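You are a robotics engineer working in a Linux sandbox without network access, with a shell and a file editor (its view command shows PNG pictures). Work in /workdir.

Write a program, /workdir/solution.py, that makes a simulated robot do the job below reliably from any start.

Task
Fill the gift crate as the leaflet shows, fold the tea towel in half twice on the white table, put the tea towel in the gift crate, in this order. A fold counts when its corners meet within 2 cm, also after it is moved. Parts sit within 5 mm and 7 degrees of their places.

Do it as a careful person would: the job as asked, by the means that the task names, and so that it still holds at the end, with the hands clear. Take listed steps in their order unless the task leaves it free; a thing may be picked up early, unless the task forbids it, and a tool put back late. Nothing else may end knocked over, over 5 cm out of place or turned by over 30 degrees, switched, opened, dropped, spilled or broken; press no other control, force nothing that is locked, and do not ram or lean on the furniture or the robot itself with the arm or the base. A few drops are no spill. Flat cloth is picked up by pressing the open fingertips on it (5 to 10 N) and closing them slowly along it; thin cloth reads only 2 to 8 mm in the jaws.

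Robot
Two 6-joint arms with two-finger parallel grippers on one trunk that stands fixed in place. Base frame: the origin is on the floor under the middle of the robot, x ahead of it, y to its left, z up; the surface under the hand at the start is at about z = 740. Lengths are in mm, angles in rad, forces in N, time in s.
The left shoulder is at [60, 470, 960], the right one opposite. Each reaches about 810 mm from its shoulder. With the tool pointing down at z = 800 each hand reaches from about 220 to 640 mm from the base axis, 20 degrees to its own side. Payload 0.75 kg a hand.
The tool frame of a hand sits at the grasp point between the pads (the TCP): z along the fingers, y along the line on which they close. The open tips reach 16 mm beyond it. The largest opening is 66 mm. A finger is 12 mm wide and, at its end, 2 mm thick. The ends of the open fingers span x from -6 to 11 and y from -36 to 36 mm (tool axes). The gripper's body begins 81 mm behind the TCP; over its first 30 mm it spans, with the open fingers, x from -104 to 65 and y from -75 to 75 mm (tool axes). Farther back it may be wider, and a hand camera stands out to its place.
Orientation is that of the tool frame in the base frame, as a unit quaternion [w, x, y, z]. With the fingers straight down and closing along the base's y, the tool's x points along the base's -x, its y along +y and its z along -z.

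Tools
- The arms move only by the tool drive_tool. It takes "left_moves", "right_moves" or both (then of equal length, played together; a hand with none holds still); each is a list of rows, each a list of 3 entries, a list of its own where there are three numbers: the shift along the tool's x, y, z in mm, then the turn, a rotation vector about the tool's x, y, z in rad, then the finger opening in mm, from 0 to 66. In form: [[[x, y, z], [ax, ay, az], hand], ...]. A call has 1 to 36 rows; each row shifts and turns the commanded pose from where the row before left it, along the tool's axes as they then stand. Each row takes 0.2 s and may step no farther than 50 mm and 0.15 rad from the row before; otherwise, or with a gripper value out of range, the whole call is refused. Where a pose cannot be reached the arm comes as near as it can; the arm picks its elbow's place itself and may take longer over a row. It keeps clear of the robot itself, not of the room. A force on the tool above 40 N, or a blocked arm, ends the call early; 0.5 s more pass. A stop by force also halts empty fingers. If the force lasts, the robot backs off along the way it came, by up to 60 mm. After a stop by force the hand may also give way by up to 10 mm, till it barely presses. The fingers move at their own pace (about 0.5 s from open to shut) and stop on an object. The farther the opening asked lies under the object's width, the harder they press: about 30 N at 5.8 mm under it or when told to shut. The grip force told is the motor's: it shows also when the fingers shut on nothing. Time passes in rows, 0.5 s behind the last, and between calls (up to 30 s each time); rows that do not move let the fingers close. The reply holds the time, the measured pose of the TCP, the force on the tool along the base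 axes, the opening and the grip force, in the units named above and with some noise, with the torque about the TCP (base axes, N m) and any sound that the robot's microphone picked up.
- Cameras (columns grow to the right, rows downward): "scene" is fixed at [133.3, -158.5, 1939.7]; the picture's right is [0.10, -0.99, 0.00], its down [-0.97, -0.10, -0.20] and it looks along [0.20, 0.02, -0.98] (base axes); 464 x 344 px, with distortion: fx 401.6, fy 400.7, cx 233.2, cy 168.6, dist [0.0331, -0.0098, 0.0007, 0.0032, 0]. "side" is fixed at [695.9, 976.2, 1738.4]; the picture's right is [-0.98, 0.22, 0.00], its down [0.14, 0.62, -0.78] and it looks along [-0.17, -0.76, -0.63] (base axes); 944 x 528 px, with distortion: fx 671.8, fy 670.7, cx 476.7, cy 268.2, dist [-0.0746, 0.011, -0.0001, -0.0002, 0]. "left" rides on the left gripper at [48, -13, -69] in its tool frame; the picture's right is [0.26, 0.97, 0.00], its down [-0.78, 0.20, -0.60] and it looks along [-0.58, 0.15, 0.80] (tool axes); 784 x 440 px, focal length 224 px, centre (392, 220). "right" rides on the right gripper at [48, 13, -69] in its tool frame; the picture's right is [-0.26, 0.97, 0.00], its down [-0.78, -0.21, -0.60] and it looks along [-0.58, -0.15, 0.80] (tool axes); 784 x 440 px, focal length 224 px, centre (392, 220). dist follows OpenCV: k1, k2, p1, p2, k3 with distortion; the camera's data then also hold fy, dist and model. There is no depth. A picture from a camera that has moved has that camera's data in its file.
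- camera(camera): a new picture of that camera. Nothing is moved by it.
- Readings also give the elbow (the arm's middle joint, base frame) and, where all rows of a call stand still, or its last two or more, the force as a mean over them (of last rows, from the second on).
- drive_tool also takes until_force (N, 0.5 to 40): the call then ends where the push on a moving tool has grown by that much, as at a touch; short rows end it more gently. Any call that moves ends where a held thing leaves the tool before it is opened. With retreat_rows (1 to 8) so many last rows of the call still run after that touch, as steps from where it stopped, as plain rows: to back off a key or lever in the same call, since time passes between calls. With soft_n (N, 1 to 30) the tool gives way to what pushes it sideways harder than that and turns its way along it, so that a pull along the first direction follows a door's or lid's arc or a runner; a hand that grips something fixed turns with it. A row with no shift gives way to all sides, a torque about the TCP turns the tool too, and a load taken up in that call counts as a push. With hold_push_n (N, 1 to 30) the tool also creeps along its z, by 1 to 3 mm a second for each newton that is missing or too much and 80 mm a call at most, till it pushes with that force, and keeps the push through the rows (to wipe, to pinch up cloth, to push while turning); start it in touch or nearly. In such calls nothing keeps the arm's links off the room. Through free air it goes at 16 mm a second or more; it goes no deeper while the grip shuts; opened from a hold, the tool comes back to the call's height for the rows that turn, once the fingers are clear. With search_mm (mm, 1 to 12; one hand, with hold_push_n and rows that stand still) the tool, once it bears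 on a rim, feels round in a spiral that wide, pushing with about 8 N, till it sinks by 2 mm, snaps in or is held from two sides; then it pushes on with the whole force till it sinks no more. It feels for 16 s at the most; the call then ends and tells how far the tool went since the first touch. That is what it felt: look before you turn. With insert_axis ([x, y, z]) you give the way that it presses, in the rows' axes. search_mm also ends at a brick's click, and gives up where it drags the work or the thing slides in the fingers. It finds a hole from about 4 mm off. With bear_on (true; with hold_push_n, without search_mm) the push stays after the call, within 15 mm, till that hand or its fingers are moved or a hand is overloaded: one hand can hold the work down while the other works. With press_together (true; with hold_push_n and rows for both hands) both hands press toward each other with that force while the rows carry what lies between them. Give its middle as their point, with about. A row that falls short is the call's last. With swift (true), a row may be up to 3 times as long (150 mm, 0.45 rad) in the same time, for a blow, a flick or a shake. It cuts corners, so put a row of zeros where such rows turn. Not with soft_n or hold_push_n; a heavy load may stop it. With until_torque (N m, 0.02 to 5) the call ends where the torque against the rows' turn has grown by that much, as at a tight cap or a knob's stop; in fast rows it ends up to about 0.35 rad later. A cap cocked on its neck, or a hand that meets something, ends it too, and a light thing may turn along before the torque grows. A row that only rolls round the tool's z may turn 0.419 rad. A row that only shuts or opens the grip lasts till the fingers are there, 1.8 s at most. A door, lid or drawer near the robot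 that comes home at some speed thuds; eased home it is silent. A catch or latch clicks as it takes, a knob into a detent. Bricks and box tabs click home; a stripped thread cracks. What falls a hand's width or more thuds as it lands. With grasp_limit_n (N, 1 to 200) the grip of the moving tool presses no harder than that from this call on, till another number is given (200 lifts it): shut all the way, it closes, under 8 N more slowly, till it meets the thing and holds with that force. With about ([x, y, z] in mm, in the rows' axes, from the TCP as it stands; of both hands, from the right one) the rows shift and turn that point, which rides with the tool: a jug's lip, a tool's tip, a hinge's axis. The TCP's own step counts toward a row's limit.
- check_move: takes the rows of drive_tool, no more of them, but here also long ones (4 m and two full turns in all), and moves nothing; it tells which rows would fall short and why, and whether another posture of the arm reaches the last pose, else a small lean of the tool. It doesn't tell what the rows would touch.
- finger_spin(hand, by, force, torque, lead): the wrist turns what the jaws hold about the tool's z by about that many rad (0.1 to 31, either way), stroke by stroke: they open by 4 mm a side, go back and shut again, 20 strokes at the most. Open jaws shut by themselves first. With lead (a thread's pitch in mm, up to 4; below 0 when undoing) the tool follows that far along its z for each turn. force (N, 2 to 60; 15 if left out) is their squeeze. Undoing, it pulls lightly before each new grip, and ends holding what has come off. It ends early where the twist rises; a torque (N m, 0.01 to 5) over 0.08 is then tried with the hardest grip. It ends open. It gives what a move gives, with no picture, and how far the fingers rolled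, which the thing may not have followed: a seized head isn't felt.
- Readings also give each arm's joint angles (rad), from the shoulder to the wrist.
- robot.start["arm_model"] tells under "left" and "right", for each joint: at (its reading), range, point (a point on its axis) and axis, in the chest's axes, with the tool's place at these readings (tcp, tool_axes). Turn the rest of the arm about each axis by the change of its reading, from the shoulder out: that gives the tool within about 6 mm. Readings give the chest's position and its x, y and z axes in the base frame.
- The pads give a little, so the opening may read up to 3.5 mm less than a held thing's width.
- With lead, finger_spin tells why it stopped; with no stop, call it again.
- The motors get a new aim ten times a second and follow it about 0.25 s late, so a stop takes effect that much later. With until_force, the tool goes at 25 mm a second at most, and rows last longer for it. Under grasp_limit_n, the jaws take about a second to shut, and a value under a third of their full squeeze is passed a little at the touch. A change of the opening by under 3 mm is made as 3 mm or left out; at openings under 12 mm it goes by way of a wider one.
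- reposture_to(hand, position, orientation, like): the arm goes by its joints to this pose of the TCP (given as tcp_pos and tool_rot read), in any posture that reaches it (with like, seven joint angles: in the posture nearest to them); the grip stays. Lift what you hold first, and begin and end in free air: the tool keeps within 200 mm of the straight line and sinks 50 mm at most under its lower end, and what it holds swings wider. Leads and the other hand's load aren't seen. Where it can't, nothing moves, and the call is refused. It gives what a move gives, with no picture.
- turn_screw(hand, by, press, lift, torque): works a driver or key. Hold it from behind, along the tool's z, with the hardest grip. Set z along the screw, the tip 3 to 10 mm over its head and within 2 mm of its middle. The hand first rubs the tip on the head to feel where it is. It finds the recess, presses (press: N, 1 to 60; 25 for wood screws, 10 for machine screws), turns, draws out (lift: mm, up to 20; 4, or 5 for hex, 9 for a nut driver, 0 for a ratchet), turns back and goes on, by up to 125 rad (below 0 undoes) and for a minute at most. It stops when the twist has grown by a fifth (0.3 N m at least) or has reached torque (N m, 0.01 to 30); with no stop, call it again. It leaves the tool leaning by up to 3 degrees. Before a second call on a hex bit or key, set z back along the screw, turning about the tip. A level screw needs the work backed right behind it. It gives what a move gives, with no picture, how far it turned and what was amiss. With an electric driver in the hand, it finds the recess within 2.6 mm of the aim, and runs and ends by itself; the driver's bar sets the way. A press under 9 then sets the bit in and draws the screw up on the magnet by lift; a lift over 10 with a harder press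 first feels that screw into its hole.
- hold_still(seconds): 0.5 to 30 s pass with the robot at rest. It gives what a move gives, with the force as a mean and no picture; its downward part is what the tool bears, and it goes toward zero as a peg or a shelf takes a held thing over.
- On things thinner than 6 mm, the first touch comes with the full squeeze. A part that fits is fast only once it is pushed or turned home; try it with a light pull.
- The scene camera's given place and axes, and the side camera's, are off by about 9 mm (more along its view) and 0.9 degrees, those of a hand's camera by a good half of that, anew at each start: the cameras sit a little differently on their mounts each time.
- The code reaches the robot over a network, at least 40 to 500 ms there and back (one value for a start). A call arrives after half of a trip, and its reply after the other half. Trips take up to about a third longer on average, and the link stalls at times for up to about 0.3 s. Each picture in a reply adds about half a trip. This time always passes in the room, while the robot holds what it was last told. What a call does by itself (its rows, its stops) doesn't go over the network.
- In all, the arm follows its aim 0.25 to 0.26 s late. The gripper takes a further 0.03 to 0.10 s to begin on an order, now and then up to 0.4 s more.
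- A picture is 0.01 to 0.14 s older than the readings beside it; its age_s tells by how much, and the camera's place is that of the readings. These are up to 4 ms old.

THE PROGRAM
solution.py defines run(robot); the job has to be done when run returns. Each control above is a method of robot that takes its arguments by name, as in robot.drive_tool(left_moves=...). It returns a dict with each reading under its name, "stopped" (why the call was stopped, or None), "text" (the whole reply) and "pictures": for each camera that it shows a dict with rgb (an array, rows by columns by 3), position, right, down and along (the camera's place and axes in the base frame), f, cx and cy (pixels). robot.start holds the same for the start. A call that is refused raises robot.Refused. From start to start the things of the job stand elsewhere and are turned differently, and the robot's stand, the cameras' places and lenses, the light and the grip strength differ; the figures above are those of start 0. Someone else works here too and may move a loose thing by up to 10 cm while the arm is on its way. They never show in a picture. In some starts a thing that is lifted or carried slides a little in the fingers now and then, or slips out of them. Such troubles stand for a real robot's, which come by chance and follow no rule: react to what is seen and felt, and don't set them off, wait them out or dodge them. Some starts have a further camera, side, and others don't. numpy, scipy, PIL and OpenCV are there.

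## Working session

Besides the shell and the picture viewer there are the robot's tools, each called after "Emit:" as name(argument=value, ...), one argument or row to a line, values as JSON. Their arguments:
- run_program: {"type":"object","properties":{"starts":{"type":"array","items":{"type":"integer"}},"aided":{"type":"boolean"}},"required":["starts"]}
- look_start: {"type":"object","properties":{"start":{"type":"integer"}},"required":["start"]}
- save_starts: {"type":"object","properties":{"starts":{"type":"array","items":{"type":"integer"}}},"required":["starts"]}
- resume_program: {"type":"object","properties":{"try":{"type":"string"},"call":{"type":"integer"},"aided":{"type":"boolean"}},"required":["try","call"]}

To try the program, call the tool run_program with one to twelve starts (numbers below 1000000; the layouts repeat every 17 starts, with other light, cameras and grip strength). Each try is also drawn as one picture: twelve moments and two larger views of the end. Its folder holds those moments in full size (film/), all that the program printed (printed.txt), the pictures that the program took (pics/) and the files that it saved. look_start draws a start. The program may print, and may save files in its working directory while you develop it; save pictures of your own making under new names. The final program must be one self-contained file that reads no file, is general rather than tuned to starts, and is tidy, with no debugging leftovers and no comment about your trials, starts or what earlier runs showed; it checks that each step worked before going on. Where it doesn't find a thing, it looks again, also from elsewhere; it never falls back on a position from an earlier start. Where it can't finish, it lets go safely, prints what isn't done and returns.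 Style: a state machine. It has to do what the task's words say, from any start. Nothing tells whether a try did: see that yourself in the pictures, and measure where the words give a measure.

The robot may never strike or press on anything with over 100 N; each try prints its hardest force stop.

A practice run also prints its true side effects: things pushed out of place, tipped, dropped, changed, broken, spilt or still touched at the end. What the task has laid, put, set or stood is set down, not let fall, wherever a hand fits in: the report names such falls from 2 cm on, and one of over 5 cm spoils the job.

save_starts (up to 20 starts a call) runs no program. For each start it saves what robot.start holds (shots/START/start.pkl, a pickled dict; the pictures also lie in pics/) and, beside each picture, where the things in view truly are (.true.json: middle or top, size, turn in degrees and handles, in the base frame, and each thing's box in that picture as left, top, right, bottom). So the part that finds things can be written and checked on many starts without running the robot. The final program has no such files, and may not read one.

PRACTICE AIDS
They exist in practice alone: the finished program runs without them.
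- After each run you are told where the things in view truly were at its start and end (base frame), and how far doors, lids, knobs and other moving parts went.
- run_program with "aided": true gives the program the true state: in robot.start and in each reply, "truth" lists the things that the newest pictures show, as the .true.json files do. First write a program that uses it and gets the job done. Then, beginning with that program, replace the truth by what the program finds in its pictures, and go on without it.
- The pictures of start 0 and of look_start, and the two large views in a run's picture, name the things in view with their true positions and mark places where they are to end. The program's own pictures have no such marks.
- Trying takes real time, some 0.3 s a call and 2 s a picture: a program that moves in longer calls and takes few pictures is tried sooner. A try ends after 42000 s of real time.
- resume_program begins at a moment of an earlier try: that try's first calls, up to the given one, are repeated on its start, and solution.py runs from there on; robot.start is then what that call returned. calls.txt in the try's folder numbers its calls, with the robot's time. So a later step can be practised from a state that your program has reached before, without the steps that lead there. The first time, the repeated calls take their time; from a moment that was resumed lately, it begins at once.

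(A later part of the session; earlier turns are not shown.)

```bash
cd /workdir && cat src/c_arm.py src/d_rig.py
```

```text
# --------------------------------------------------------------------------
# The arms: kinematics, shape, and the error between reading and true pose
# --------------------------------------------------------------------------

OPEN = 66.0
TIP = vec(3, 0, 16)  # middle of the fingertips in the tool frame
FLANGE = np.array([[0.0, 0, 1], [0, 1, 0], [-1, 0, 0]])

# One finger in the tool frame, y counted from its pad: straight edges and convex parts.
FINGER_EDGES = [((-2.1, 0.33, 14.7), (-23.6, 6.3, -44.7)), ((7.0, 0.1, 17.95), (-0.2, 0.0, 17.7)),
                ((14.9, 14.75, -12.0), (8.9, 2.35, 17.2)), ((8.0, 2.2, -21.9), (11.3, 4.2, -39.6)),
                ((11.5, 5.9, -50.95), (2.0, 6.2, -50.75))]
FINGER_PARTS = [
    [(8, 0, 18), (-1, 0, 18), (9, 2, 17), (-1, 2, 17), (15, 15, -12), (-12, 15, -12),
     (19, 4, -37), (20, 24, -37), (-26, 7, -50), (-26, 25, -50)],
    [(x, y, z) for x, z in ((20, -36), (28, -44), (30, -50), (19, -80), (-26, -50), (-26, -80)) for y in (5, 27)]]
# The rest of the hand: rail, housing, camera and wrist.
PALM_PARTS = [box((-32, -75, -111), (24, 75, -81)),
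              [(x, y, z) for x, z in ((-104, -97), (-114, -119), (-68, -138), (-32, -134), (-32, -108))
               for y in (-25, 25)],
              box((24, -22, -92), (65, 22, -68)), box((-38, -38, -220), (38, 38, -111))]

# Joint zeros, place and tilt of the arm's foot, and the camera's seat: how far each may be off.
ARM_SPREAD = np.r_[vec(0.8, 0.7, 0.7, 2.5, 1.8, 2.5) * DEG, 7, 7, 7, vec(0.15, 0.15) * DEG,
                   3.5, 3.5, 3.5, vec(0.35, 0.35, 0.35) * DEG]
# How far each joint trails its command, and what a stretched arm adds to that.
FRICTION = vec(2.2, 3.5, 5.8, 3.0, 3.0, 1.8) / 1000
STRETCH_FRICTION = vec(0, 8.5, 0, 0, 0, 0) / 1000
STRETCH_SAG = vec(0, 11, 6, 0, 0, 0) / 1000


class Arm:
    def __init__(self, side, start):
        model = start["arm_model"][side]
        self.side = side
        self.outward = 1 if side == "left" else -1
        self.signs = vec(-self.outward, 1, 1, -self.outward, 1, -self.outward)
        points = np.array(model["point"])
        self.shoulder = points[1] + start["chest position"]
        self.upper, self.fore = norm(points[3] - points[1]), norm(points[5] - points[3])
        self.length = norm(model["tcp"] - points[5])
        self.limits = np.delete(np.array(model["range"]), 2, 0)
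        at = np.delete(model["at"], 2) * self.signs
        elbow = points[3] - points[1]
        self.crook = math.atan2(elbow @ toward(at[0]), elbow[2]) - at[1]
        self.error = np.zeros(len(ARM_SPREAD))
        self.read(start)
        self.seat = inv(self.reading) @ camera_pose(start["pictures"][side])
        self.opening = min(self.width, OPEN)
        self.rest()

    def rest(self):
        """Take it that the arm is told to stay where it is."""
        self.command, self.aim = self.reading, self.solve(self.reading)
        self.trim, self.play = np.zeros(6), np.zeros(6)

    def read(self, reply):
        w, x, y, z = reply[self.side + "_tool_rot"]
        self.reading = pose(reply[self.side + "_tcp_pos"], Rotation.from_quat([x, y, z, w]).as_matrix())
        self.joints = np.delete(reply[self.side + "_joint angles"], 2) * self.signs
        self.force = np.array(reply[self.side + "_force"])
        self.width = reply[self.side + "_width"]

    def links(self, q):
        """Elbow, wrist and tool pose for joint angles."""
        R = rot(q[0] * UP)
        elbow = self.shoulder + R @ rot((q[1] + self.crook) * EY)[:, 2] * self.upper
        R = R @ rot((q[1] + q[2] - math.pi / 2) * EY)
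        wrist = elbow + R[:, 0] * self.fore
        R = R @ rot(q[3] * EX) @ rot(q[4] * EY)
        return elbow, wrist, pose(wrist + R[:, 0] * self.length, R @ rot(q[5] * EX) @ FLANGE)

    def solve(self, T):
        """Joint angles for a tool pose as it is read, or for the nearest one in reach."""
        w = T[:3, 3] - T[:3, 2] * self.length - self.shoulder
        d, rise = min(max(norm(w), 100), self.upper + self.fore - 1), math.asin(w[2] / norm(w))
        lift = rise + math.acos((self.upper ** 2 + d * d - self.fore ** 2) / (2 * self.upper * d))
        pitch = math.acos((self.fore ** 2 + d * d - self.upper ** 2) / (2 * self.fore * d)) - rise
        M = (rot(heading(w) * UP) @ rot(pitch * EY)).T @ T[:3, :3] @ FLANGE.T
        return vec(heading(w), math.pi / 2 - lift - self.crook, pitch + lift + self.crook,
                   math.atan2(M[1, 0], -M[2, 0]), math.acos(min(1, M[0, 0])), math.atan2(M[0, 1], M[0, 2]))

    def foot(self, error):
        return pose(self.shoulder) @ twist(np.r_[error[6:11], 0]) @ pose(-self.shoulder)

    def deviation(self, q, error):
        """The motion that takes the pose read at these joint angles to the true one."""
        return self.foot(error) @ self.links(q + error[:6])[2] @ inv(self.links(q)[2])

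    def joints_for(self, T):
        """The joint readings with which the tool is truly at T."""
        return self.solve(inv(self.foot(self.error)) @ T) - self.error[:6]

    def pose_at(self, q):
        return self.foot(self.error) @ self.links(q + self.error[:6])[2]

    def strain(self, T):
        """How awkward it is to hold the tool at T; infinite where it is out of easy reach."""
        spare = self.upper + self.fore - norm(T[:3, 3] - T[:3, 2] * self.length - self.shoulder - self.error[6:9])
        if not 8 < spare < 470:
            return math.inf
        q = self.joints_for(T)
        if q[4] < 0.22 or (q < self.limits[:, 0] + 0.04).any() or (q > self.limits[:, 1] - 0.04).any():
            return math.inf
        return 3 * ramp(spare, 90, 8) ** 2 + 2 * ramp(q[4], 0.7, 0.22) ** 2 + (q[3] / 2) ** 2 + (q[5] / 3) ** 4

    def between(self, A, B, step, eased=False):
        """Poses after A up to B, about `step` mm apart, with the joints turning evenly and no hump on the way."""
        q0, q1 = self.joints_for(A), self.joints_for(B)

        def at(s):
            T = self.pose_at(q0 + (q1 - q0) * s)
            return shifted(T, (A[2, 3] + (B[2, 3] - A[2, 3]) * s - T[2, 3]) * UP)
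        track = [at(s) for s in np.linspace(0, 1, 7)]
        effort = 6 * max(max(norm(g[:3]), 300 * norm(g[3:])) for g in map(gap, track, track[1:]))
        pace = np.ones(math.ceil(effort / step + 0.01))
        pace = np.r_[0.4, pace, 0.4] if eased else pace
        return [at(s) for s in pace.cumsum() / pace.sum()]

    @property
    def pose(self):
        return self.deviation(self.joints, self.error) @ self.reading

    @property
    def goal(self):
        """The true pose that the arm was last sent to."""
        return self.pose_at(self.aim)

    @property
    def camera(self):
        return nudged(self.seat, self.error[11:])

    def parts(self):
        """Convex parts of the whole arm as it stands."""
        elbow, wrist, _ = self.links(self.joints)
        cube, T = box((-36,) * 3, (36,) * 3), self.pose
        return ([apply(T, part) for part in fingers(FINGER_PARTS, self.width) + PALM_PARTS]
                + [np.vstack([elbow + cube, end + cube]) for end in (wrist, self.shoulder)])


def fingers(shapes, width):
    """Shapes of one finger, placed for both fingers at an opening."""
    return [(np.array(shape) + EY * width / 2) * (1, side, 1) for side in (-1, 1) for shape in shapes]


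@functools.lru_cache(None)
def hand(opening):
    return Solid(*fingers(FINGER_PARTS, opening), *PALM_PARTS)


class Path:
    """Rows for one arm, given as true poses. Each joint is led by as much as its friction holds it back."""

    def __init__(self, arm):
        self.arm, self.rows = arm, []
        self.end, self.opening = arm.goal, arm.opening
        self.trim, self.play, self.wanted = arm.trim, arm.play, arm.aim + arm.trim

    def add(self, T):
        arm = self.arm
        aim = arm.joints_for(T)
        self.play = np.clip(self.play + (aim + self.trim - self.wanted) / 0.0008, -1, 1)
        self.end, self.wanted = T, aim + self.trim
        stretch = norm((T[:3, 3] - 100 * T[:3, 2] - arm.shoulder)[:2]) / 500
        lead = self.play * (FRICTION + stretch * STRETCH_FRICTION) - stretch * STRETCH_SAG
        self.rows.append((arm.links(self.wanted + lead)[2], self.opening, aim, self.trim, self.play))
        return self

    def correct(self, gain=1.0, height=True):
        """Make up for what the arm stands off its goal; with height false, only sideways."""
        arm = self.arm
        goal = arm.goal if height else pose(at_height(arm.goal[:3, 3], arm.pose[2, 3]), arm.goal[:3, :3])
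        self.trim = np.clip(self.trim + gain * (arm.joints_for(goal) - arm.joints_for(arm.pose)), -0.05, 0.05)
        return self

    def open(self, opening):
        """Set the opening for the rows that follow."""
        self.opening = float(np.clip(opening, 0, OPEN))
        return self

    def wait(self, rows):
        for _ in range(rows):
            self.add(self.end)
        return self

    def line(self, T, step=40.0, rows=None):
        """Straight to T, at most `step` mm a row."""
        first, way = self.end, gap(self.end, T)
        rows = rows or math.ceil(max(norm(way[:3]) / step, norm(way[3:]) / min(0.13, step / 150), 1))
        for i in range(rows):
            self.add(nudged(first, way * (i + 1) / rows))
        return self

    def by(self, d, step=40.0):
        return self.line(shifted(self.end, d), step)

    def swing(self, T, step=100.0):
        """To T with all joints turning evenly."""
        track, trim = self.arm.between(self.end, T, step, eased=True), self.trim
        for i, place in enumerate(track, 1):
            self.trim = trim * (1 - i / len(track))
            self.add(place)
        return self


# --------------------------------------------------------------------------
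# Calibration while working: every sighting of a standing thing ties the cameras together
# --------------------------------------------------------------------------

SCENE_SPREAD = np.r_[6, 6, 10, vec(0.6, 0.6, 0.6) * DEG]
SIGHTING_NOISE = np.r_[0.6, 0.6, 0.6, vec(0.15, 0.15, 0.15) * DEG]


class Unknown:
    def __init__(self, size):
        self.error = np.zeros(size)


class Landmark(Unknown):
    """A thing that stands level and still."""

    def __init__(self, place, yaw):
        super().__init__(3)
        self.first, self.turn = level(place, yaw), pose()

    def placed(self, error):
        return nudged(self.first, vec(error[0], error[1], 0, 0, 0, error[2]))

    @property
    def pose(self):
        return self.placed(self.error) @ self.turn


class Survey:
    """Least squares over the `error` of all that is registered."""

    def __init__(self):
        self.slots, self.spread, self.facts = {}, np.zeros(0), []

    def register(self, owner, spread):
        self.slots[owner] = np.arange(len(spread)) + len(self.spread)
        self.spread = np.r_[self.spread, spread]
        return owner

    def landmark(self, T, z=TABLE):
        return self.register(Landmark(at_height(T[:3, 3], z), heading(T[:3, 0])), (60, 60, 0.3))

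    def add(self, owners, residual):
        """Add a fact: residual(*errors of the owners) should be zero, with unit variance."""
        self.facts.append({"owners": owners, "residual": residual, "at": None})
        for _ in range(3):
            self.solve()

    def linearise(self, fact, index, x):
        cuts = np.cumsum([len(owner.error) for owner in fact["owners"]])[:-1]
        values = [fact["residual"](*np.split(y * self.spread[index], cuts))
                  for y in np.vstack([x, x + 1e-3 * np.eye(len(x))])]
        fact.update(at=x, value=values[0], slope=(np.array(values[1:]) - values[0]).T / 1e-3)

    def solve(self):
        x = np.concatenate([owner.error for owner in self.slots]) / self.spread
        normal, pull = np.eye(len(x)), -x
        for fact in self.facts:
            index = np.concatenate([self.slots[owner] for owner in fact["owners"]])
            fresh = fact["at"] is None
            if fresh or abs(x[index] - fact["at"]).max() > 0.4:
                self.linearise(fact, index, x[index])
            miss = fact["value"] + fact["slope"] @ (x[index] - fact["at"])
            weight = 0.1 if fresh else 1 / (1 + miss @ miss / 25)
            normal[np.ix_(index, index)] += weight * fact["slope"].T @ fact["slope"]
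            pull[index] -= weight * fact["slope"].T @ miss
        x = (x + np.linalg.solve(normal, pull)) * self.spread
        for owner, index in self.slots.items():
            owner.error = x[index]


def whitener(info, vague, noise):
    """The matrix that scales a miss to unit variance; the rows of `noise` are further errors of a fit."""
    covariance = np.linalg.inv(info + np.diag(vague ** -2.0)) + noise.T @ noise
    return np.linalg.inv(np.linalg.cholesky(covariance))


# --------------------------------------------------------------------------
# The robot: moving and looking in true coordinates
# --------------------------------------------------------------------------

class Trouble(Exception):
    """A step did not work."""


class Rig:
    def __init__(self, robot):
        self.robot = robot
        self.survey = Survey()
        self.left, self.right = self.arms = [Arm(side, robot.start) for side in ("left", "right")]
        self.scene = self.survey.register(Unknown(6), SCENE_SPREAD)
        for arm in self.arms:
            self.survey.register(arm, ARM_SPREAD)
            self.anchor(arm)
            self.seat_camera(self.view(arm, robot.start["pictures"][arm.side]), 1.0)

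    def anchor(self, arm):
        """The fingertips lie within some millimetres of where they are read."""
        q, tip = arm.joints, arm.reading[:3, 3]
        self.survey.add([arm], lambda error: (apply(arm.deviation(q, error), tip) - tip) / 5)

    def seat_camera(self, view, scale=0.3):
        """Learn from the fingers in a picture how the hand's camera sits."""
        arm = view.arm
        seat = arm.camera
        outline = np.concatenate([pieces(a, b, 5) for a, b in FINGER_EDGES])
        one, other = fingers([outline], arm.width)
        edges = np.concatenate([one, other[:, ::-1]])
        fit = EdgeFit(View(view.picture, seat), lambda x: apply(seat @ inv(nudged(seat, x)), edges),
                      LIGHTER, ARM_SPREAD[11:] * scale, contrast=0.1)
        if fit.share > 0.5:
            found = nudged(seat, fit.x)
            scaled = whitener(3 * fit.info, 10 * ARM_SPREAD[11:], np.diag(0.03 * ARM_SPREAD[11:]))
            self.survey.add([arm], lambda error: scaled @ gap(found, nudged(arm.seat, error[11:])))

    def view(self, arm, picture, alone=False):
        view = View(picture)
        told = view.T
        view.arm, view.picture = arm, picture
        if arm is None:
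            view.owner, view.placed = self.scene, lambda error: nudged(told, error)
        else:
            q, reading = arm.joints, told @ inv(arm.seat)
            view.owner = arm
            view.placed = lambda error: arm.deviation(q, error) @ reading @ nudged(arm.seat, error[11:])
            arm.reading = reading
        view.T = view.placed(view.owner.error)
        for other in [arm] if alone else self.arms:
            view.hidden |= view.cover(other.parts()[:4 if other is arm else None], 1 if arm is None else 2)
        return view

    def look(self, arm=None, alone=False):
        """A new picture from an arm's camera, or from the scene camera; `alone` if the other arm hides nothing."""
        name = "scene" if arm is None else arm.side
        return self.view(arm, self.robot.camera(camera=name)["pictures"][name], alone)

    def sighted(self, view, mark, fit):
        """Tell the survey that a rigid fit in this view shows the landmark."""
        blur = np.r_[(fit.pose[:3, 3] - view.eye) * 0.8 / fit.size, 0, 0, 0]
        scaled = whitener(fit.info, np.r_[50, 50, 50, 0.3, 0.3, 0.3], np.vstack([np.diag(SIGHTING_NOISE), blur]))
        quarters = round(heading((inv(mark.first) @ fit.pose)[:3, 0]) / (math.pi / 2))
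        before, after = inv(fit.pivot) @ view.T, level((0, 0, 0), quarters * math.pi / 2) @ inv(fit.pose) @ fit.pivot

        def residual(camera_error, mark_error):
            return scaled @ gap(np.eye(4), before @ inv(view.placed(camera_error)) @ mark.placed(mark_error) @ after)
        self.survey.add([view.owner, mark], residual)
        corrected = view.placed(view.owner.error)
        fit.pose, view.T = corrected @ inv(view.T) @ fit.pose, corrected

    def run(self, *paths, **options):
        """Play paths together. Returns why they were stopped, or None."""
        paths = [path for path in paths if path.rows]
        total = max((len(path.rows) for path in paths), default=0)
        for first in range(0, total, 36):
            moves, swift = {}, False
            for path in paths:
                arm, rows = path.arm, []
                for i in range(first, min(first + 36, total)):
                    before = arm.command
                    arm.command, arm.opening, arm.aim, arm.trim, arm.play = path.rows[min(i, len(path.rows) - 1)]
                    step = inv(before) @ arm.command
                    shift, turn = step[:3, 3], rotvec(step[:3, :3])
                    swift |= norm(shift) > 49.9 or norm(turn) > 0.149
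                    rows.append([np.round(shift, 4).tolist(), np.round(turn, 6).tolist(), arm.opening])
                moves[arm.side + "_moves"] = rows
            reply = self.robot.drive_tool(**moves, **options, **({"swift": True} if swift else {}))
            for arm in self.arms:
                arm.read(reply)
            if reply["stopped"]:
                dbg('STOP', reply["stopped"])  # DEV
                for path in paths:
                    path.arm.rest()
                return reply["stopped"]
        return None

    def align(self, arm):
        """Send the arm to where it is by an absolute pose, so that its commanded pose is known."""
        x, y, z, w = Rotation.from_matrix(arm.reading[:3, :3]).as_quat()
        like = np.insert(arm.joints * arm.signs, 2, 0)
        reply = self.robot.reposture_to(hand=arm.side, position=arm.reading[:3, 3].tolist(),
                                        orientation=[w, x, y, z], like=like.tolist())
        arm.rest()
        arm.read(reply)

    def settle(self, *arms, within=1.5, tries=2):
        """Make up for sag and friction until the arms stand at their goals."""
        for _ in range(tries):
            dbg('   off', *[g6(gap(arm.goal, arm.pose)) for arm in arms])  # DEV
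            astray = [arm for arm in arms if norm(gap(arm.pose, arm.goal) * (1, 1, 0.5, 50, 50, 100)) > within]
            if not astray:
                return
            self.move(*(Path(arm).correct().wait(1) for arm in astray))

    def move(self, *paths, **options):
        stopped = self.run(*paths, **options)
        if stopped:
            raise Trouble(stopped)
```

```bash
cd /workdir && cat src/e_models.py src/f_plan.py
```

```text
# --------------------------------------------------------------------------
# The rigid things of the job: their shapes, and finding them in a picture
# --------------------------------------------------------------------------

DRIFT = np.r_[0.7, 0.7, 0.7, vec(0.2, 0.2, 0.2) * DEG]  # how far two views of a still thing may disagree


class Belief:
    """A pose, with the spread of its error in the frame `pivot`."""

    def __init__(self, T, shift, turn, pivot=None):
        self.pose, self.pivot = T, pose(T[:3, 3]) if pivot is None else pivot
        self.root = np.diag(np.r_[np.ones(3) * shift, np.ones(3) * turn])


class Model(Solid):
    """A thing that is known by its outline. Its frame lies in the middle of its foot.

    `tones` tells for each part how it stands out from what is behind it (None: not at all).
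    """

    def __init__(self, colour, parts, tones, members=None):
        super().__init__(*parts)
        self.colour, self.tones, self.members = colour, tones, members or [self]
        self.shown = [i for i, tone in enumerate(tones) if tone is not None]

    def outline(self, view, T):
        """Edges that should show with the thing at T, and their tones."""
        edges, tones = [], []
        length = max(3.5, 7 * norm(T[:3, 3] - view.eye) / view.focal[0])
        for i in self.shown:
            rim = np.concatenate([pieces(a, b, length) for a, b in self.silhouette(i, apply(inv(T), view.eye))])
            rest = view.cover([apply(T, self.parts[j]) for j in self.shown if j != i])
            edges.append(rim[sample(rest, view.project(apply(T, rim.mean(1)))) == 0])
            tones += [self.tones[i]] * len(edges[-1])
        return np.concatenate(edges), np.reshape(tones, (-1, 3))

    def fit(self, view, guess, shift, turn, pivot=None):
        return self.refit(view, Belief(guess, shift, turn, pivot))

    def refit(self, view, belief):
        """Fit the pose in all six ways. The result can serve as the belief for a further view."""
        edges, tones = self.outline(view, belief.pose)
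        pivot, root = belief.pivot, belief.root
        inside = inv(pivot) @ belief.pose
        fit = EdgeFit(view, lambda u: apply(pivot @ twist(root @ u) @ inside, edges), tones, np.ones(6))
        fit.root = np.linalg.cholesky(root @ np.linalg.inv(np.eye(6) + fit.info / 6) @ root.T + np.diag(DRIFT ** 2))
        fit.x, fit.info = root @ fit.x, np.linalg.inv(root).T @ fit.info @ np.linalg.inv(root)
        fit.pose, fit.pivot, fit.size = pivot @ twist(fit.x) @ inside, pivot, (self.high - self.low).max()
        fit.merit = fit.score * min(1, 0.3 + self.filled(view, fit.pose)) if fit.share else 0.0
        return fit

    def filled(self, view, T):
        """How much of the thing's place in the picture has its colour."""
        if self.colour is None:
            return 1.0
        inside = view.cover([apply(T, self.parts[i]) for i in self.shown]) > view.hidden
        return float(view.likeness(self.colour, inside).sum() / (inside.sum() + 3))


def sweep(view, image, probes, low, high, yaws, count, cell=4.0):
    """Level poses in an area at which the image is higher at each probe's first point than at its second."""
    border = math.ceil(np.hypot(probes[..., 0], probes[..., 1]).max() / cell) + 1
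    layers = {z: view.read(image, floor_plan(vec(*low) - border * cell, vec(*high) + border * cell, cell, TABLE + z))
              for z in np.unique(probes[..., 2])}

    def around(point):
        i, j = np.round(point[:2] / cell).astype(int)
        return layers[point[2]][border + i:i - border, border + j:j - border]
    scores = np.array([sum(np.fmax(np.minimum(around(a) - around(b), 1), 0)
                           for a, b in np.dstack([apply(level((0, 0, 0), yaw), probes)[..., :2], probes[..., 2]]))
                       for yaw in yaws])
    peaks = np.argwhere((scores == ndimage.maximum_filter(scores, 9)) & (scores > 0.2 * len(probes)))
    found = []
    for k, i, j in peaks[np.argsort(-scores[tuple(peaks.T)])][:300]:
        T = level((low[0] + i * cell, low[1] + j * cell, TABLE), yaws[k])
        if len(found) < count and all(norm(gap(T, other) * (1, 1, 1, 60, 60, 60)) > 20 for other in found):
            found.append(T)
    return found


def rectangle(lo, hi, z):
    """The four sides of a level rectangle, anticlockwise."""
    c = [(lo[0], lo[1], z), (hi[0], lo[1], z), (hi[0], hi[1], z), (lo[0], hi[1], z)]
    return list(zip(c, c[1:] + c[:1]))


class Crate(Model):
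    """The crate's y axis points toward the bays of the jars."""

    OUTER, INNER, RIM, FLOOR, SLOT, SOCKET_TOP = 133.0, 125.0, 40.0, 6.0, 68.0, 34.0
    SOCKETS = {"spoon": (-108, 86.5), "dipper": (-108, 115.5)}
    BAYS = {"red": (-67.75, 99), "purple": (-13.25, 99), "yellow": (41.25, 99), "green": (96.2, 99)}

    def __init__(self):
        o, i = self.OUTER, self.INNER
        self.edges, self.edge_tones = np.zeros((0, 2, 3)), np.zeros((0, 3))
        self.lines(rectangle((-o, -o), (o, o), self.RIM), 22, ANY)
        self.lines(rectangle((-o, -o), (o, o), 1), 44, ANY)
        self.lines(rectangle((-i, -i), (i, i), self.RIM), 21, DARKER)
        self.walls = len(self.edges)
        self.boxes = [((-o, -o, 0), (o, -i, self.RIM)), ((-o, i, 0), (o, o, self.RIM)),
                      ((-o, -o, 0), (-i, o, self.RIM)), ((i, -o, 0), (o, o, self.RIM))]
        for x in -95 + 54.5 * np.arange(4):
            self.boxes.append(((x - 1.6, 75, 0), (x + 1.6, i, 28)))
            self.lines(rectangle(*self.boxes[-1], 28)[1::2], 17, LIGHTER)
        for x, y in itertools.product((-i, i - 7), (self.SLOT - 8.5, self.SLOT + 3.5)):
            self.boxes.append(((x, y, 0), (x + 7, y + 5, 38)))
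            self.lines(rectangle(*self.boxes[-1], 38), 10, LIGHTER)
        for place in self.SOCKETS.values():
            self.lines(arc(at_height(place, self.SOCKET_TOP), 9, 10), 9, LIGHTER)
            self.lines(arc(at_height(place, self.SOCKET_TOP - 1), 4.1, 6), 9, DARKER)
        super().__init__("wood", [box(*corners) for corners in self.boxes], [ANY] * 4)

    def lines(self, lines, length, tone):
        edges = np.concatenate([pieces(a, b, length) for a, b in lines])
        self.edges = np.concatenate([self.edges, edges])
        self.edge_tones = np.vstack([self.edge_tones, np.tile(tone, (len(edges), 1))])

    def outline(self, view, T):
        seen = ~behind_boxes(apply(inv(T), view.eye), self.edges.mean(1), self.boxes)
        return self.edges[seen], self.edge_tones[seen]


BROWNER = 0.6 * DARKER + 0.6 * WARMER
LID_TONES = {"red": vec(0.9, -0.9, -0.2), "purple": vec(-0.2, -0.9, 0.9),
             "yellow": vec(0.3, 0.7, -1.0), "green": vec(-1.2, 1.2, -0.2)}
SHAFT = cylinder(3.5, 0, 75, 12)

CRATE = Crate()
JARS = {colour: Model(colour, [cylinder(21.5, 44, 57, 32), cylinder(22.5, 0, 44)], [tone, None])
        for colour, tone in LID_TONES.items()}
DIVIDER = Model("wood", [box((-124, -3, 0), (124, 3, 42))], [BROWNER])
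BLOCK = Model("wood", [box((-45, -22, 0), (45, 22, 18))], [BROWNER])
SPOON = Model(None, [SHAFT, ellipsoid((10.2, 2, 16.2), 88)], [DARKER, ANY])
DIPPER = Model("wood", [SHAFT, cylinder(9.5, 75, 97)], [ANY] * 2)
HOLDER = Model("wood", [box((-45, -18, 0), (45, 18, 12))] + [cylinder(9, 12, 40) + x * EX for x in (-28, 28)],
               [WARMER] * 3)


def printed(*corners):
    """A patch on the leaflet, its corners given to the right of its middle and up from its foot."""
    return [up * unit((0.51, 0, 1)) + vec(depth, -right, 0) for right, up in corners for depth in (0, 0.5)]


# The leaflet with its stand, and the lower row of its pictures, which no shelf hides.
LEAFLET = Model("wood", [[(x, y, z) for x, z in ((-2, 0), (134, 268), (195, 0)) for y in (-212, 212)],
                         printed((83, 14), (185, 14), (185, 118), (83, 118)),
                         printed((-62, 28), (38, 12), (62, 95), (-38, 108)),
                         printed((-183, 22), (-103, 8), (-88, 70), (-163, 82))], [None] + [BROWNER] * 3)


def joined(*members):
    """One model of several, each given with its pose."""
    return Model("wood", [apply(T, part) for model, T in members for part in model.parts],
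                 [tone for model, _ in members for tone in model.tones], [model for model, _ in members])


def best_fit(view, model, guesses, shift, turn, least=0.5):
    """The best of the fits from some guesses, or None if none shows enough of the thing."""
    best = None
    for guess in guesses:
        fit = model.fit(view, guess, shift, turn)
        worth = fit.merit * min(1, 2 * fit.used.mean())
        if worth > least:
            best, least = fit, worth
    return best


def brownness(view):
    return (view.shades @ vec(2.2, -0.5, -3.2)) * (1 - view.likeness("red"))


def find_crate(view, low, high):
    side = [[(t, 129, Crate.RIM), (t, 119, Crate.RIM)] for t in np.linspace(-110, 110, 9)]
    probes = np.concatenate([apply(level((0, 0, 0), k * math.pi / 2), side) for k in range(4)]).round()
    guesses = sweep(view, 7 * view.shades.mean(-1), probes, low, high, np.arange(0, 90, 2) * DEG, 6, 3.0)
    return best_fit(view, CRATE, guesses, 6, 0.03, 0.36)


def find_jar(jar, view, low, high):
    probes = np.array([[r * toward(a) + 54 * UP for r in (inner, 33)]
                       for a in np.arange(12) * math.pi / 6 for inner in (7, 16)])
    guesses = sweep(view, view.likeness(jar.colour), probes, low, high, [0], 6)
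    return best_fit(view, jar, guesses, (5, 5, 3), 0.02)


def find_divider(view, low, high):
    probes = np.array([[(x, 0, 32), (x, y, 32)] for x in (-115, -95, -75, -55, 55, 75, 95, 115) for y in (-26, 26)]
                      + [[(x, y, 18), (x, 3 * y, 18)] for x in (-30, 0, 30) for y in (-14, 14)], float)
    guesses = sweep(view, brownness(view), probes, low, high, np.arange(-90, 90, 3) * DEG, 8)
    return best_fit(view, DIVIDER_IN_BLOCK, guesses, (8, 8, 5), (0.03, 0.03, 0.05))


def find_leaflet(view, low, high):
    pairs = [((inner, up), (outer, up)) for inner, outer in ((172, 198), (96, 70), (25, 66), (-40, -74), (-160, -196))
             for up in (35, 55)] + [((right, 32), (right, 2)) for right in (-125, 10, 105, 165)]
    probes = np.array([printed(*pair)[::2] for pair in pairs]).round()
    guesses = sweep(view, brownness(view), probes, (520, low[1]), high, np.arange(-21, 22, 3) * DEG, 5)
    return best_fit(view, LEAFLET, guesses, (6, 6, 3), (0.01, 0.02, 0.03), 0.25)


def find_holder(view, low, high):
    probes = np.array([[(x, y, 10), (x, 4 * y, 10)] for x in (-36, 0, 36) for y in (-8, 8)]
                      + [[(x, 0, 10), (1.6 * x, 0, 10)] for x in (-38, 38)]
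                      + [[(x, 0, z), (x + d, 0, z)] for x in (-28, 28) for z in (60, 98) for d in (-20, 20)], float)
    guesses = sweep(view, brownness(view), probes, low, high, np.arange(-90, 90, 12) * DEG, 8)
    guesses = [T @ level((0, 0, 0), yaw) for T in guesses for yaw in (0, math.pi)]
    return best_fit(view, FULL_HOLDER, guesses, (6, 6, 4), (0.03, 0.03, 0.12))


IN_BLOCK, IN_HOLDER = pose(6 * UP), {"spoon": pose((-28, 0, 12)), "dipper": pose((28, 0, 12))}
DIVIDER_IN_BLOCK = joined((BLOCK, pose()), (DIVIDER, IN_BLOCK))
FULL_HOLDER = joined((HOLDER, pose()), (SPOON, IN_HOLDER["spoon"]), (DIPPER, IN_HOLDER["dipper"]))


# --------------------------------------------------------------------------
# The parts of the crate as the leaflet shows them, and the ways to hold them
# --------------------------------------------------------------------------

ROUND = [level((0, 0, 0), k * math.pi / 12) for k in range(24)]
QUARTERS, TWOFOLD = ROUND[::6], ROUND[::12]


class Grip:
    """A tool pose in a part's frame, with the fingertips `depth` beyond a point of the part."""

    def __init__(self, point, yaw, lean, width, cost=0.0, final=True, depth=6.0):
        R = downward(yaw * DEG, lean * DEG)
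        self.tool = pose(point - R @ (TIP - depth * UP), R)
        self.width, self.cost, self.final = width, cost, final
        self.wide, self.ajar = min(OPEN, width + 30), width + 7

    def fits(self, width):
        return max(self.width - 4.5, 1.2) < width < self.width + 3.5


class Part:
    """`home` is its place in the crate, reached from `entry` mm above; `turns` leave it looking the same."""

    def __init__(self, name, model, home, entry, turns, grips):
        self.name, self.model, self.entry, self.turns = name, model, entry, turns
        self.home = pose(at_height(home, Crate.FLOOR))
        self.grips = [grip for grip in grips if clearance(hand(grip.width + 4), grip.tool, [(model, pose())]) > 0.5]
        self.pose = None  # where it stands, if that is known
        self.last = None  # where it was before it went astray
        self.arm = self.grip = self.in_hand = None
        self.packed = False


def leaflet_parts():
    """The divider first, then the jars, then the spoon and the dipper."""
    leans = (-15, 0, 15, 25, 35, 45)
    divider = [Grip((x, 0, 31), 0, lean, 6, abs(lean - 10) / 30 - x / 6, depth=4) for lean in leans for x in (0, -30)]
    divider += [Grip((x, 0, 28), 0, lean, 6, abs(x) / 30, final=False) for x, lean in
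                [*itertools.product((-55, -70, -85), (35, 45, 55)), (-100, 25), (70, -35), (85, -20), (100, 0)]]
    jar = [Grip((0, 0, z), 0, lean, 44, abs(lean - 10) / 30 + z / 20) for lean in leans[1:] + (55,) for z in (42, 50)]
    shaft = [(z, lean) for z in (42, 50) for lean in (45, 55, 65, 90)]
    spoon = [Grip((0, 0, 86), 0, lean, 4, abs(lean - 30) / 20) for lean in leans]
    spoon += [Grip((0, 0, 88), 90, lean, 20, 5 + abs(lean - 25) / 30) for lean in leans]
    spoon += [Grip((0, 0, z), yaw, lean, 7, 1 + abs(yaw - 90) / 60) for z, lean in shaft for yaw in range(0, 180, 15)]
    dipper = [Grip((0, 0, 86), 0, lean, 19, abs(lean - 30) / 20) for lean in leans]
    dipper += [Grip((0, 0, z), 0, lean, 7, 1.0, final=False) for z, lean in shaft]
    return ([Part("divider", DIVIDER, (0, Crate.SLOT), 34, TWOFOLD, divider)]
            + [Part(colour + " jar", JARS[colour], bay, 42, ROUND, jar) for colour, bay in Crate.BAYS.items()]
            + [Part("spoon", SPOON, Crate.SOCKETS["spoon"], 28, TWOFOLD, spoon),
               Part("dipper", DIPPER, Crate.SOCKETS["dipper"], 28, ROUND, dipper)])


# --------------------------------------------------------------------------
# Choosing grips and ways that keep clear of everything
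# --------------------------------------------------------------------------

# The table, the robot's own stand, the wall and its shelf.
ROOM = Solid(box((100, -1100, 600), (900, 600, TABLE)), box((-200, -800, 600), (160, 800, 852)),
             box((815, -1100, 600), (950, 1100, 1500)), box((470, -1100, 1380), (950, 1100, 1500)))
MEETINGS = [vec(400, 0, 880), vec(360, -50, 880), vec(360, 50, 880)]


def backed(T, distance):
    return shifted(T, -distance * T[:3, 2])


def cheapest(options):
    """The option whose first entry, its cost, is least."""
    return min(options, key=lambda option: option[0], default=(math.inf, None))


def access(arm, part, T, grip, opening, obstacles):
    """The cost of the easiest way to reach a part at T with a grip, and the part's pose turned to suit it."""
    options = []
    for turned in (T @ turn for turn in part.turns):
        tool = turned @ grip.tool
        cost = arm.strain(tool)
        if cost < math.inf:
            cost += (arm.strain(shifted(tool, (part.entry + 20) * UP)) + arm.strain(backed(tool, 50))) / 3
            options.append((cost + grip.cost, turned))
    best = (math.inf, None)
    for cost, turned in sorted(options, key=lambda option: option[0]):
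        if cost >= best[0]:
            break
        tool = turned @ grip.tool
        room = min(clearance(hand(width), backed(tool, distance), obstacles, 12)
                   for width, distance in ((opening, 0), (opening, 25), (OPEN, 65)))
        if room > 1:
            best = cheapest([best, (cost + 4 * ramp(room, 12, 1) ** 2, turned)])
    return best


def accesses(arm, part, T, obstacles, placing):
    """(cost, grip, turned pose) for each grip with which the part can be picked at T, or placed there."""
    found = [(*access(arm, part, T, grip, grip.ajar if placing else grip.wide, obstacles), grip)
             for grip in part.grips if grip.final or not placing]
    return sorted(((cost, grip, turned) for cost, turned, grip in found if cost < math.inf), key=lambda o: o[0])


def meeting(part, giver, held, taker, grip):
    """The cost of passing the part from the grip `held` to `grip`, its pose for that, and the taker's turn."""
    best = (math.inf, None, None)
    places = [(giver.strain(T @ held.tool) + giver.strain(backed(T @ held.tool, 50)) / 3, T)
              for T in (pose(point) @ turn for point in MEETINGS for turn in ROUND)]
    places = [place for place in places if place[0] < 3]
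    for turn in part.turns[::2 if part.turns is ROUND else 1]:
        tool = turn @ grip.tool
        room = min(clearance(hand(grip.wide), backed(tool, coming), [(hand(held.wide), backed(held.tool, leaving))])
                   for coming, leaving in ((50, 0), (0, 0), (0, 25), (0, 50)))
        if room > 12:
            crowding = 3 * ramp(room, 30, 12) ** 2
            best = cheapest([best] + [(crowding + cost + taker.strain(T @ tool) + taker.strain(backed(T @ tool, 60)) / 3,
                                       T, turn) for cost, T in places if crowding + cost < best[0]])
    return best


def handover(part, giver, picks, taker, placings):
    """The cheapest (cost, pick, placing, meeting pose, turn) that joins a pick with a placing."""
    best = (math.inf, None)
    pairs = sorted(itertools.product(picks, placings), key=lambda pair: pair[0][0] + pair[1][0])
    for pick, placing in pairs:
        if pick[0] + placing[0] + 1.5 >= best[0]:
            break
        if norm(apply(pick[1].tool, TIP) - apply(placing[1].tool, TIP)) > 25:
            cost, T, turn = meeting(part, giver, pick[1], taker, placing[1])
            best = cheapest([best, (cost + pick[0] + placing[0], pick, placing, T, turn)])
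    return best


def route(arm, T, opening, load, obstacles):
    """A path to T, lifted as far as is needed to pass the obstacles. `load` is the part in the hand."""
    shape = hand(round(max(arm.width, opening)))

    def room(tool):
        carried = [(shape, tool)] + ([] if load is None else [(load.model, tool @ load.in_hand)])
        return np.array([min(clearance(*body, [obstacle], 22) for body in carried) for obstacle in obstacles])

    def raised(tool, z):
        inward = unit(at_height(arm.shoulder - tool[:3, 3], 0))
        lifted = [shifted(tool, (z - tool[2, 3]) * (UP + slope * inward)) for slope in (0, 0.4, 1)]
        return next((above for above in lifted if z > tool[2, 3] and arm.strain(above) < math.inf), tool)
    start = arm.goal
    enough, options = np.minimum(room(start), room(T)) - 2, []
    for lift in (0, 25, 50, 85, 130, 200):
        z = min(start[2, 3], T[2, 3]) + lift
        stops = [start, raised(start, z), raised(T, z), T]
        least = np.min([room(tool) for A, B in zip(stops, stops[1:]) for tool in arm.between(A, B, 30)], 0)
        lack = (np.maximum(enough - least, 0) * (1 + 9 * ramp(least, 12, 0))).sum()
        options.append((lack + lift / 12, stops))
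        if lack < 2:
            break
    dbg('  route', arm.side, [round(o[0]) for o in options]) if len(options) > 1 else 0  # DEV
    stops, path = cheapest(options)[1], Path(arm).open(opening)
    for A, B in zip(stops, stops[1:]):
        if A is not B:
            path.swing(B, 100 if load is None else 60)
    return path


def side_look(arm, tool, obstacles):
    """A pose from which the hand's camera sees what lies between the fingertips at `tool` from one side."""
    def cost(T):
        return arm.strain(T) + 20 * ramp(clearance(hand(OPEN), T, obstacles), 25, 5)
    poses = [backed(tool @ pose(TIP, rot(angle * EX)) @ pose(-TIP), 95) for angle in (-0.55, 0.55)]
    least, T = cheapest((cost(T), T) for T in poses)
    return T if least < 12 else None


def gaze(arm, point, distance, yaw=0.0, lean=0.25):
    """A pose from which the hand's camera sees a point past the fingers; yaw counts from the arm's own way."""
    options, way = [], heading(point - arm.shoulder)
    for more_lean, less_yaw in itertools.product((0, 0.15, -0.15, 0.3, 0.45, 0.6, 0.75), (1, 0.5, 0)):
        R = downward(way + yaw * less_yaw, lean + more_lean)
        T = pose(point - R @ (vec(48, 0, -69) + distance * unit((-0.2, 0, 1))), R)
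        options.append((arm.strain(T) + 3 * abs(more_lean) + 2 * (1 - less_yaw) + 9 * ramp(T[2, 3], 880, 840), T))
    cost, T = cheapest(options)
    return T if cost < 9 or distance > 700 else gaze(arm, point, distance + 60, yaw, lean)
```

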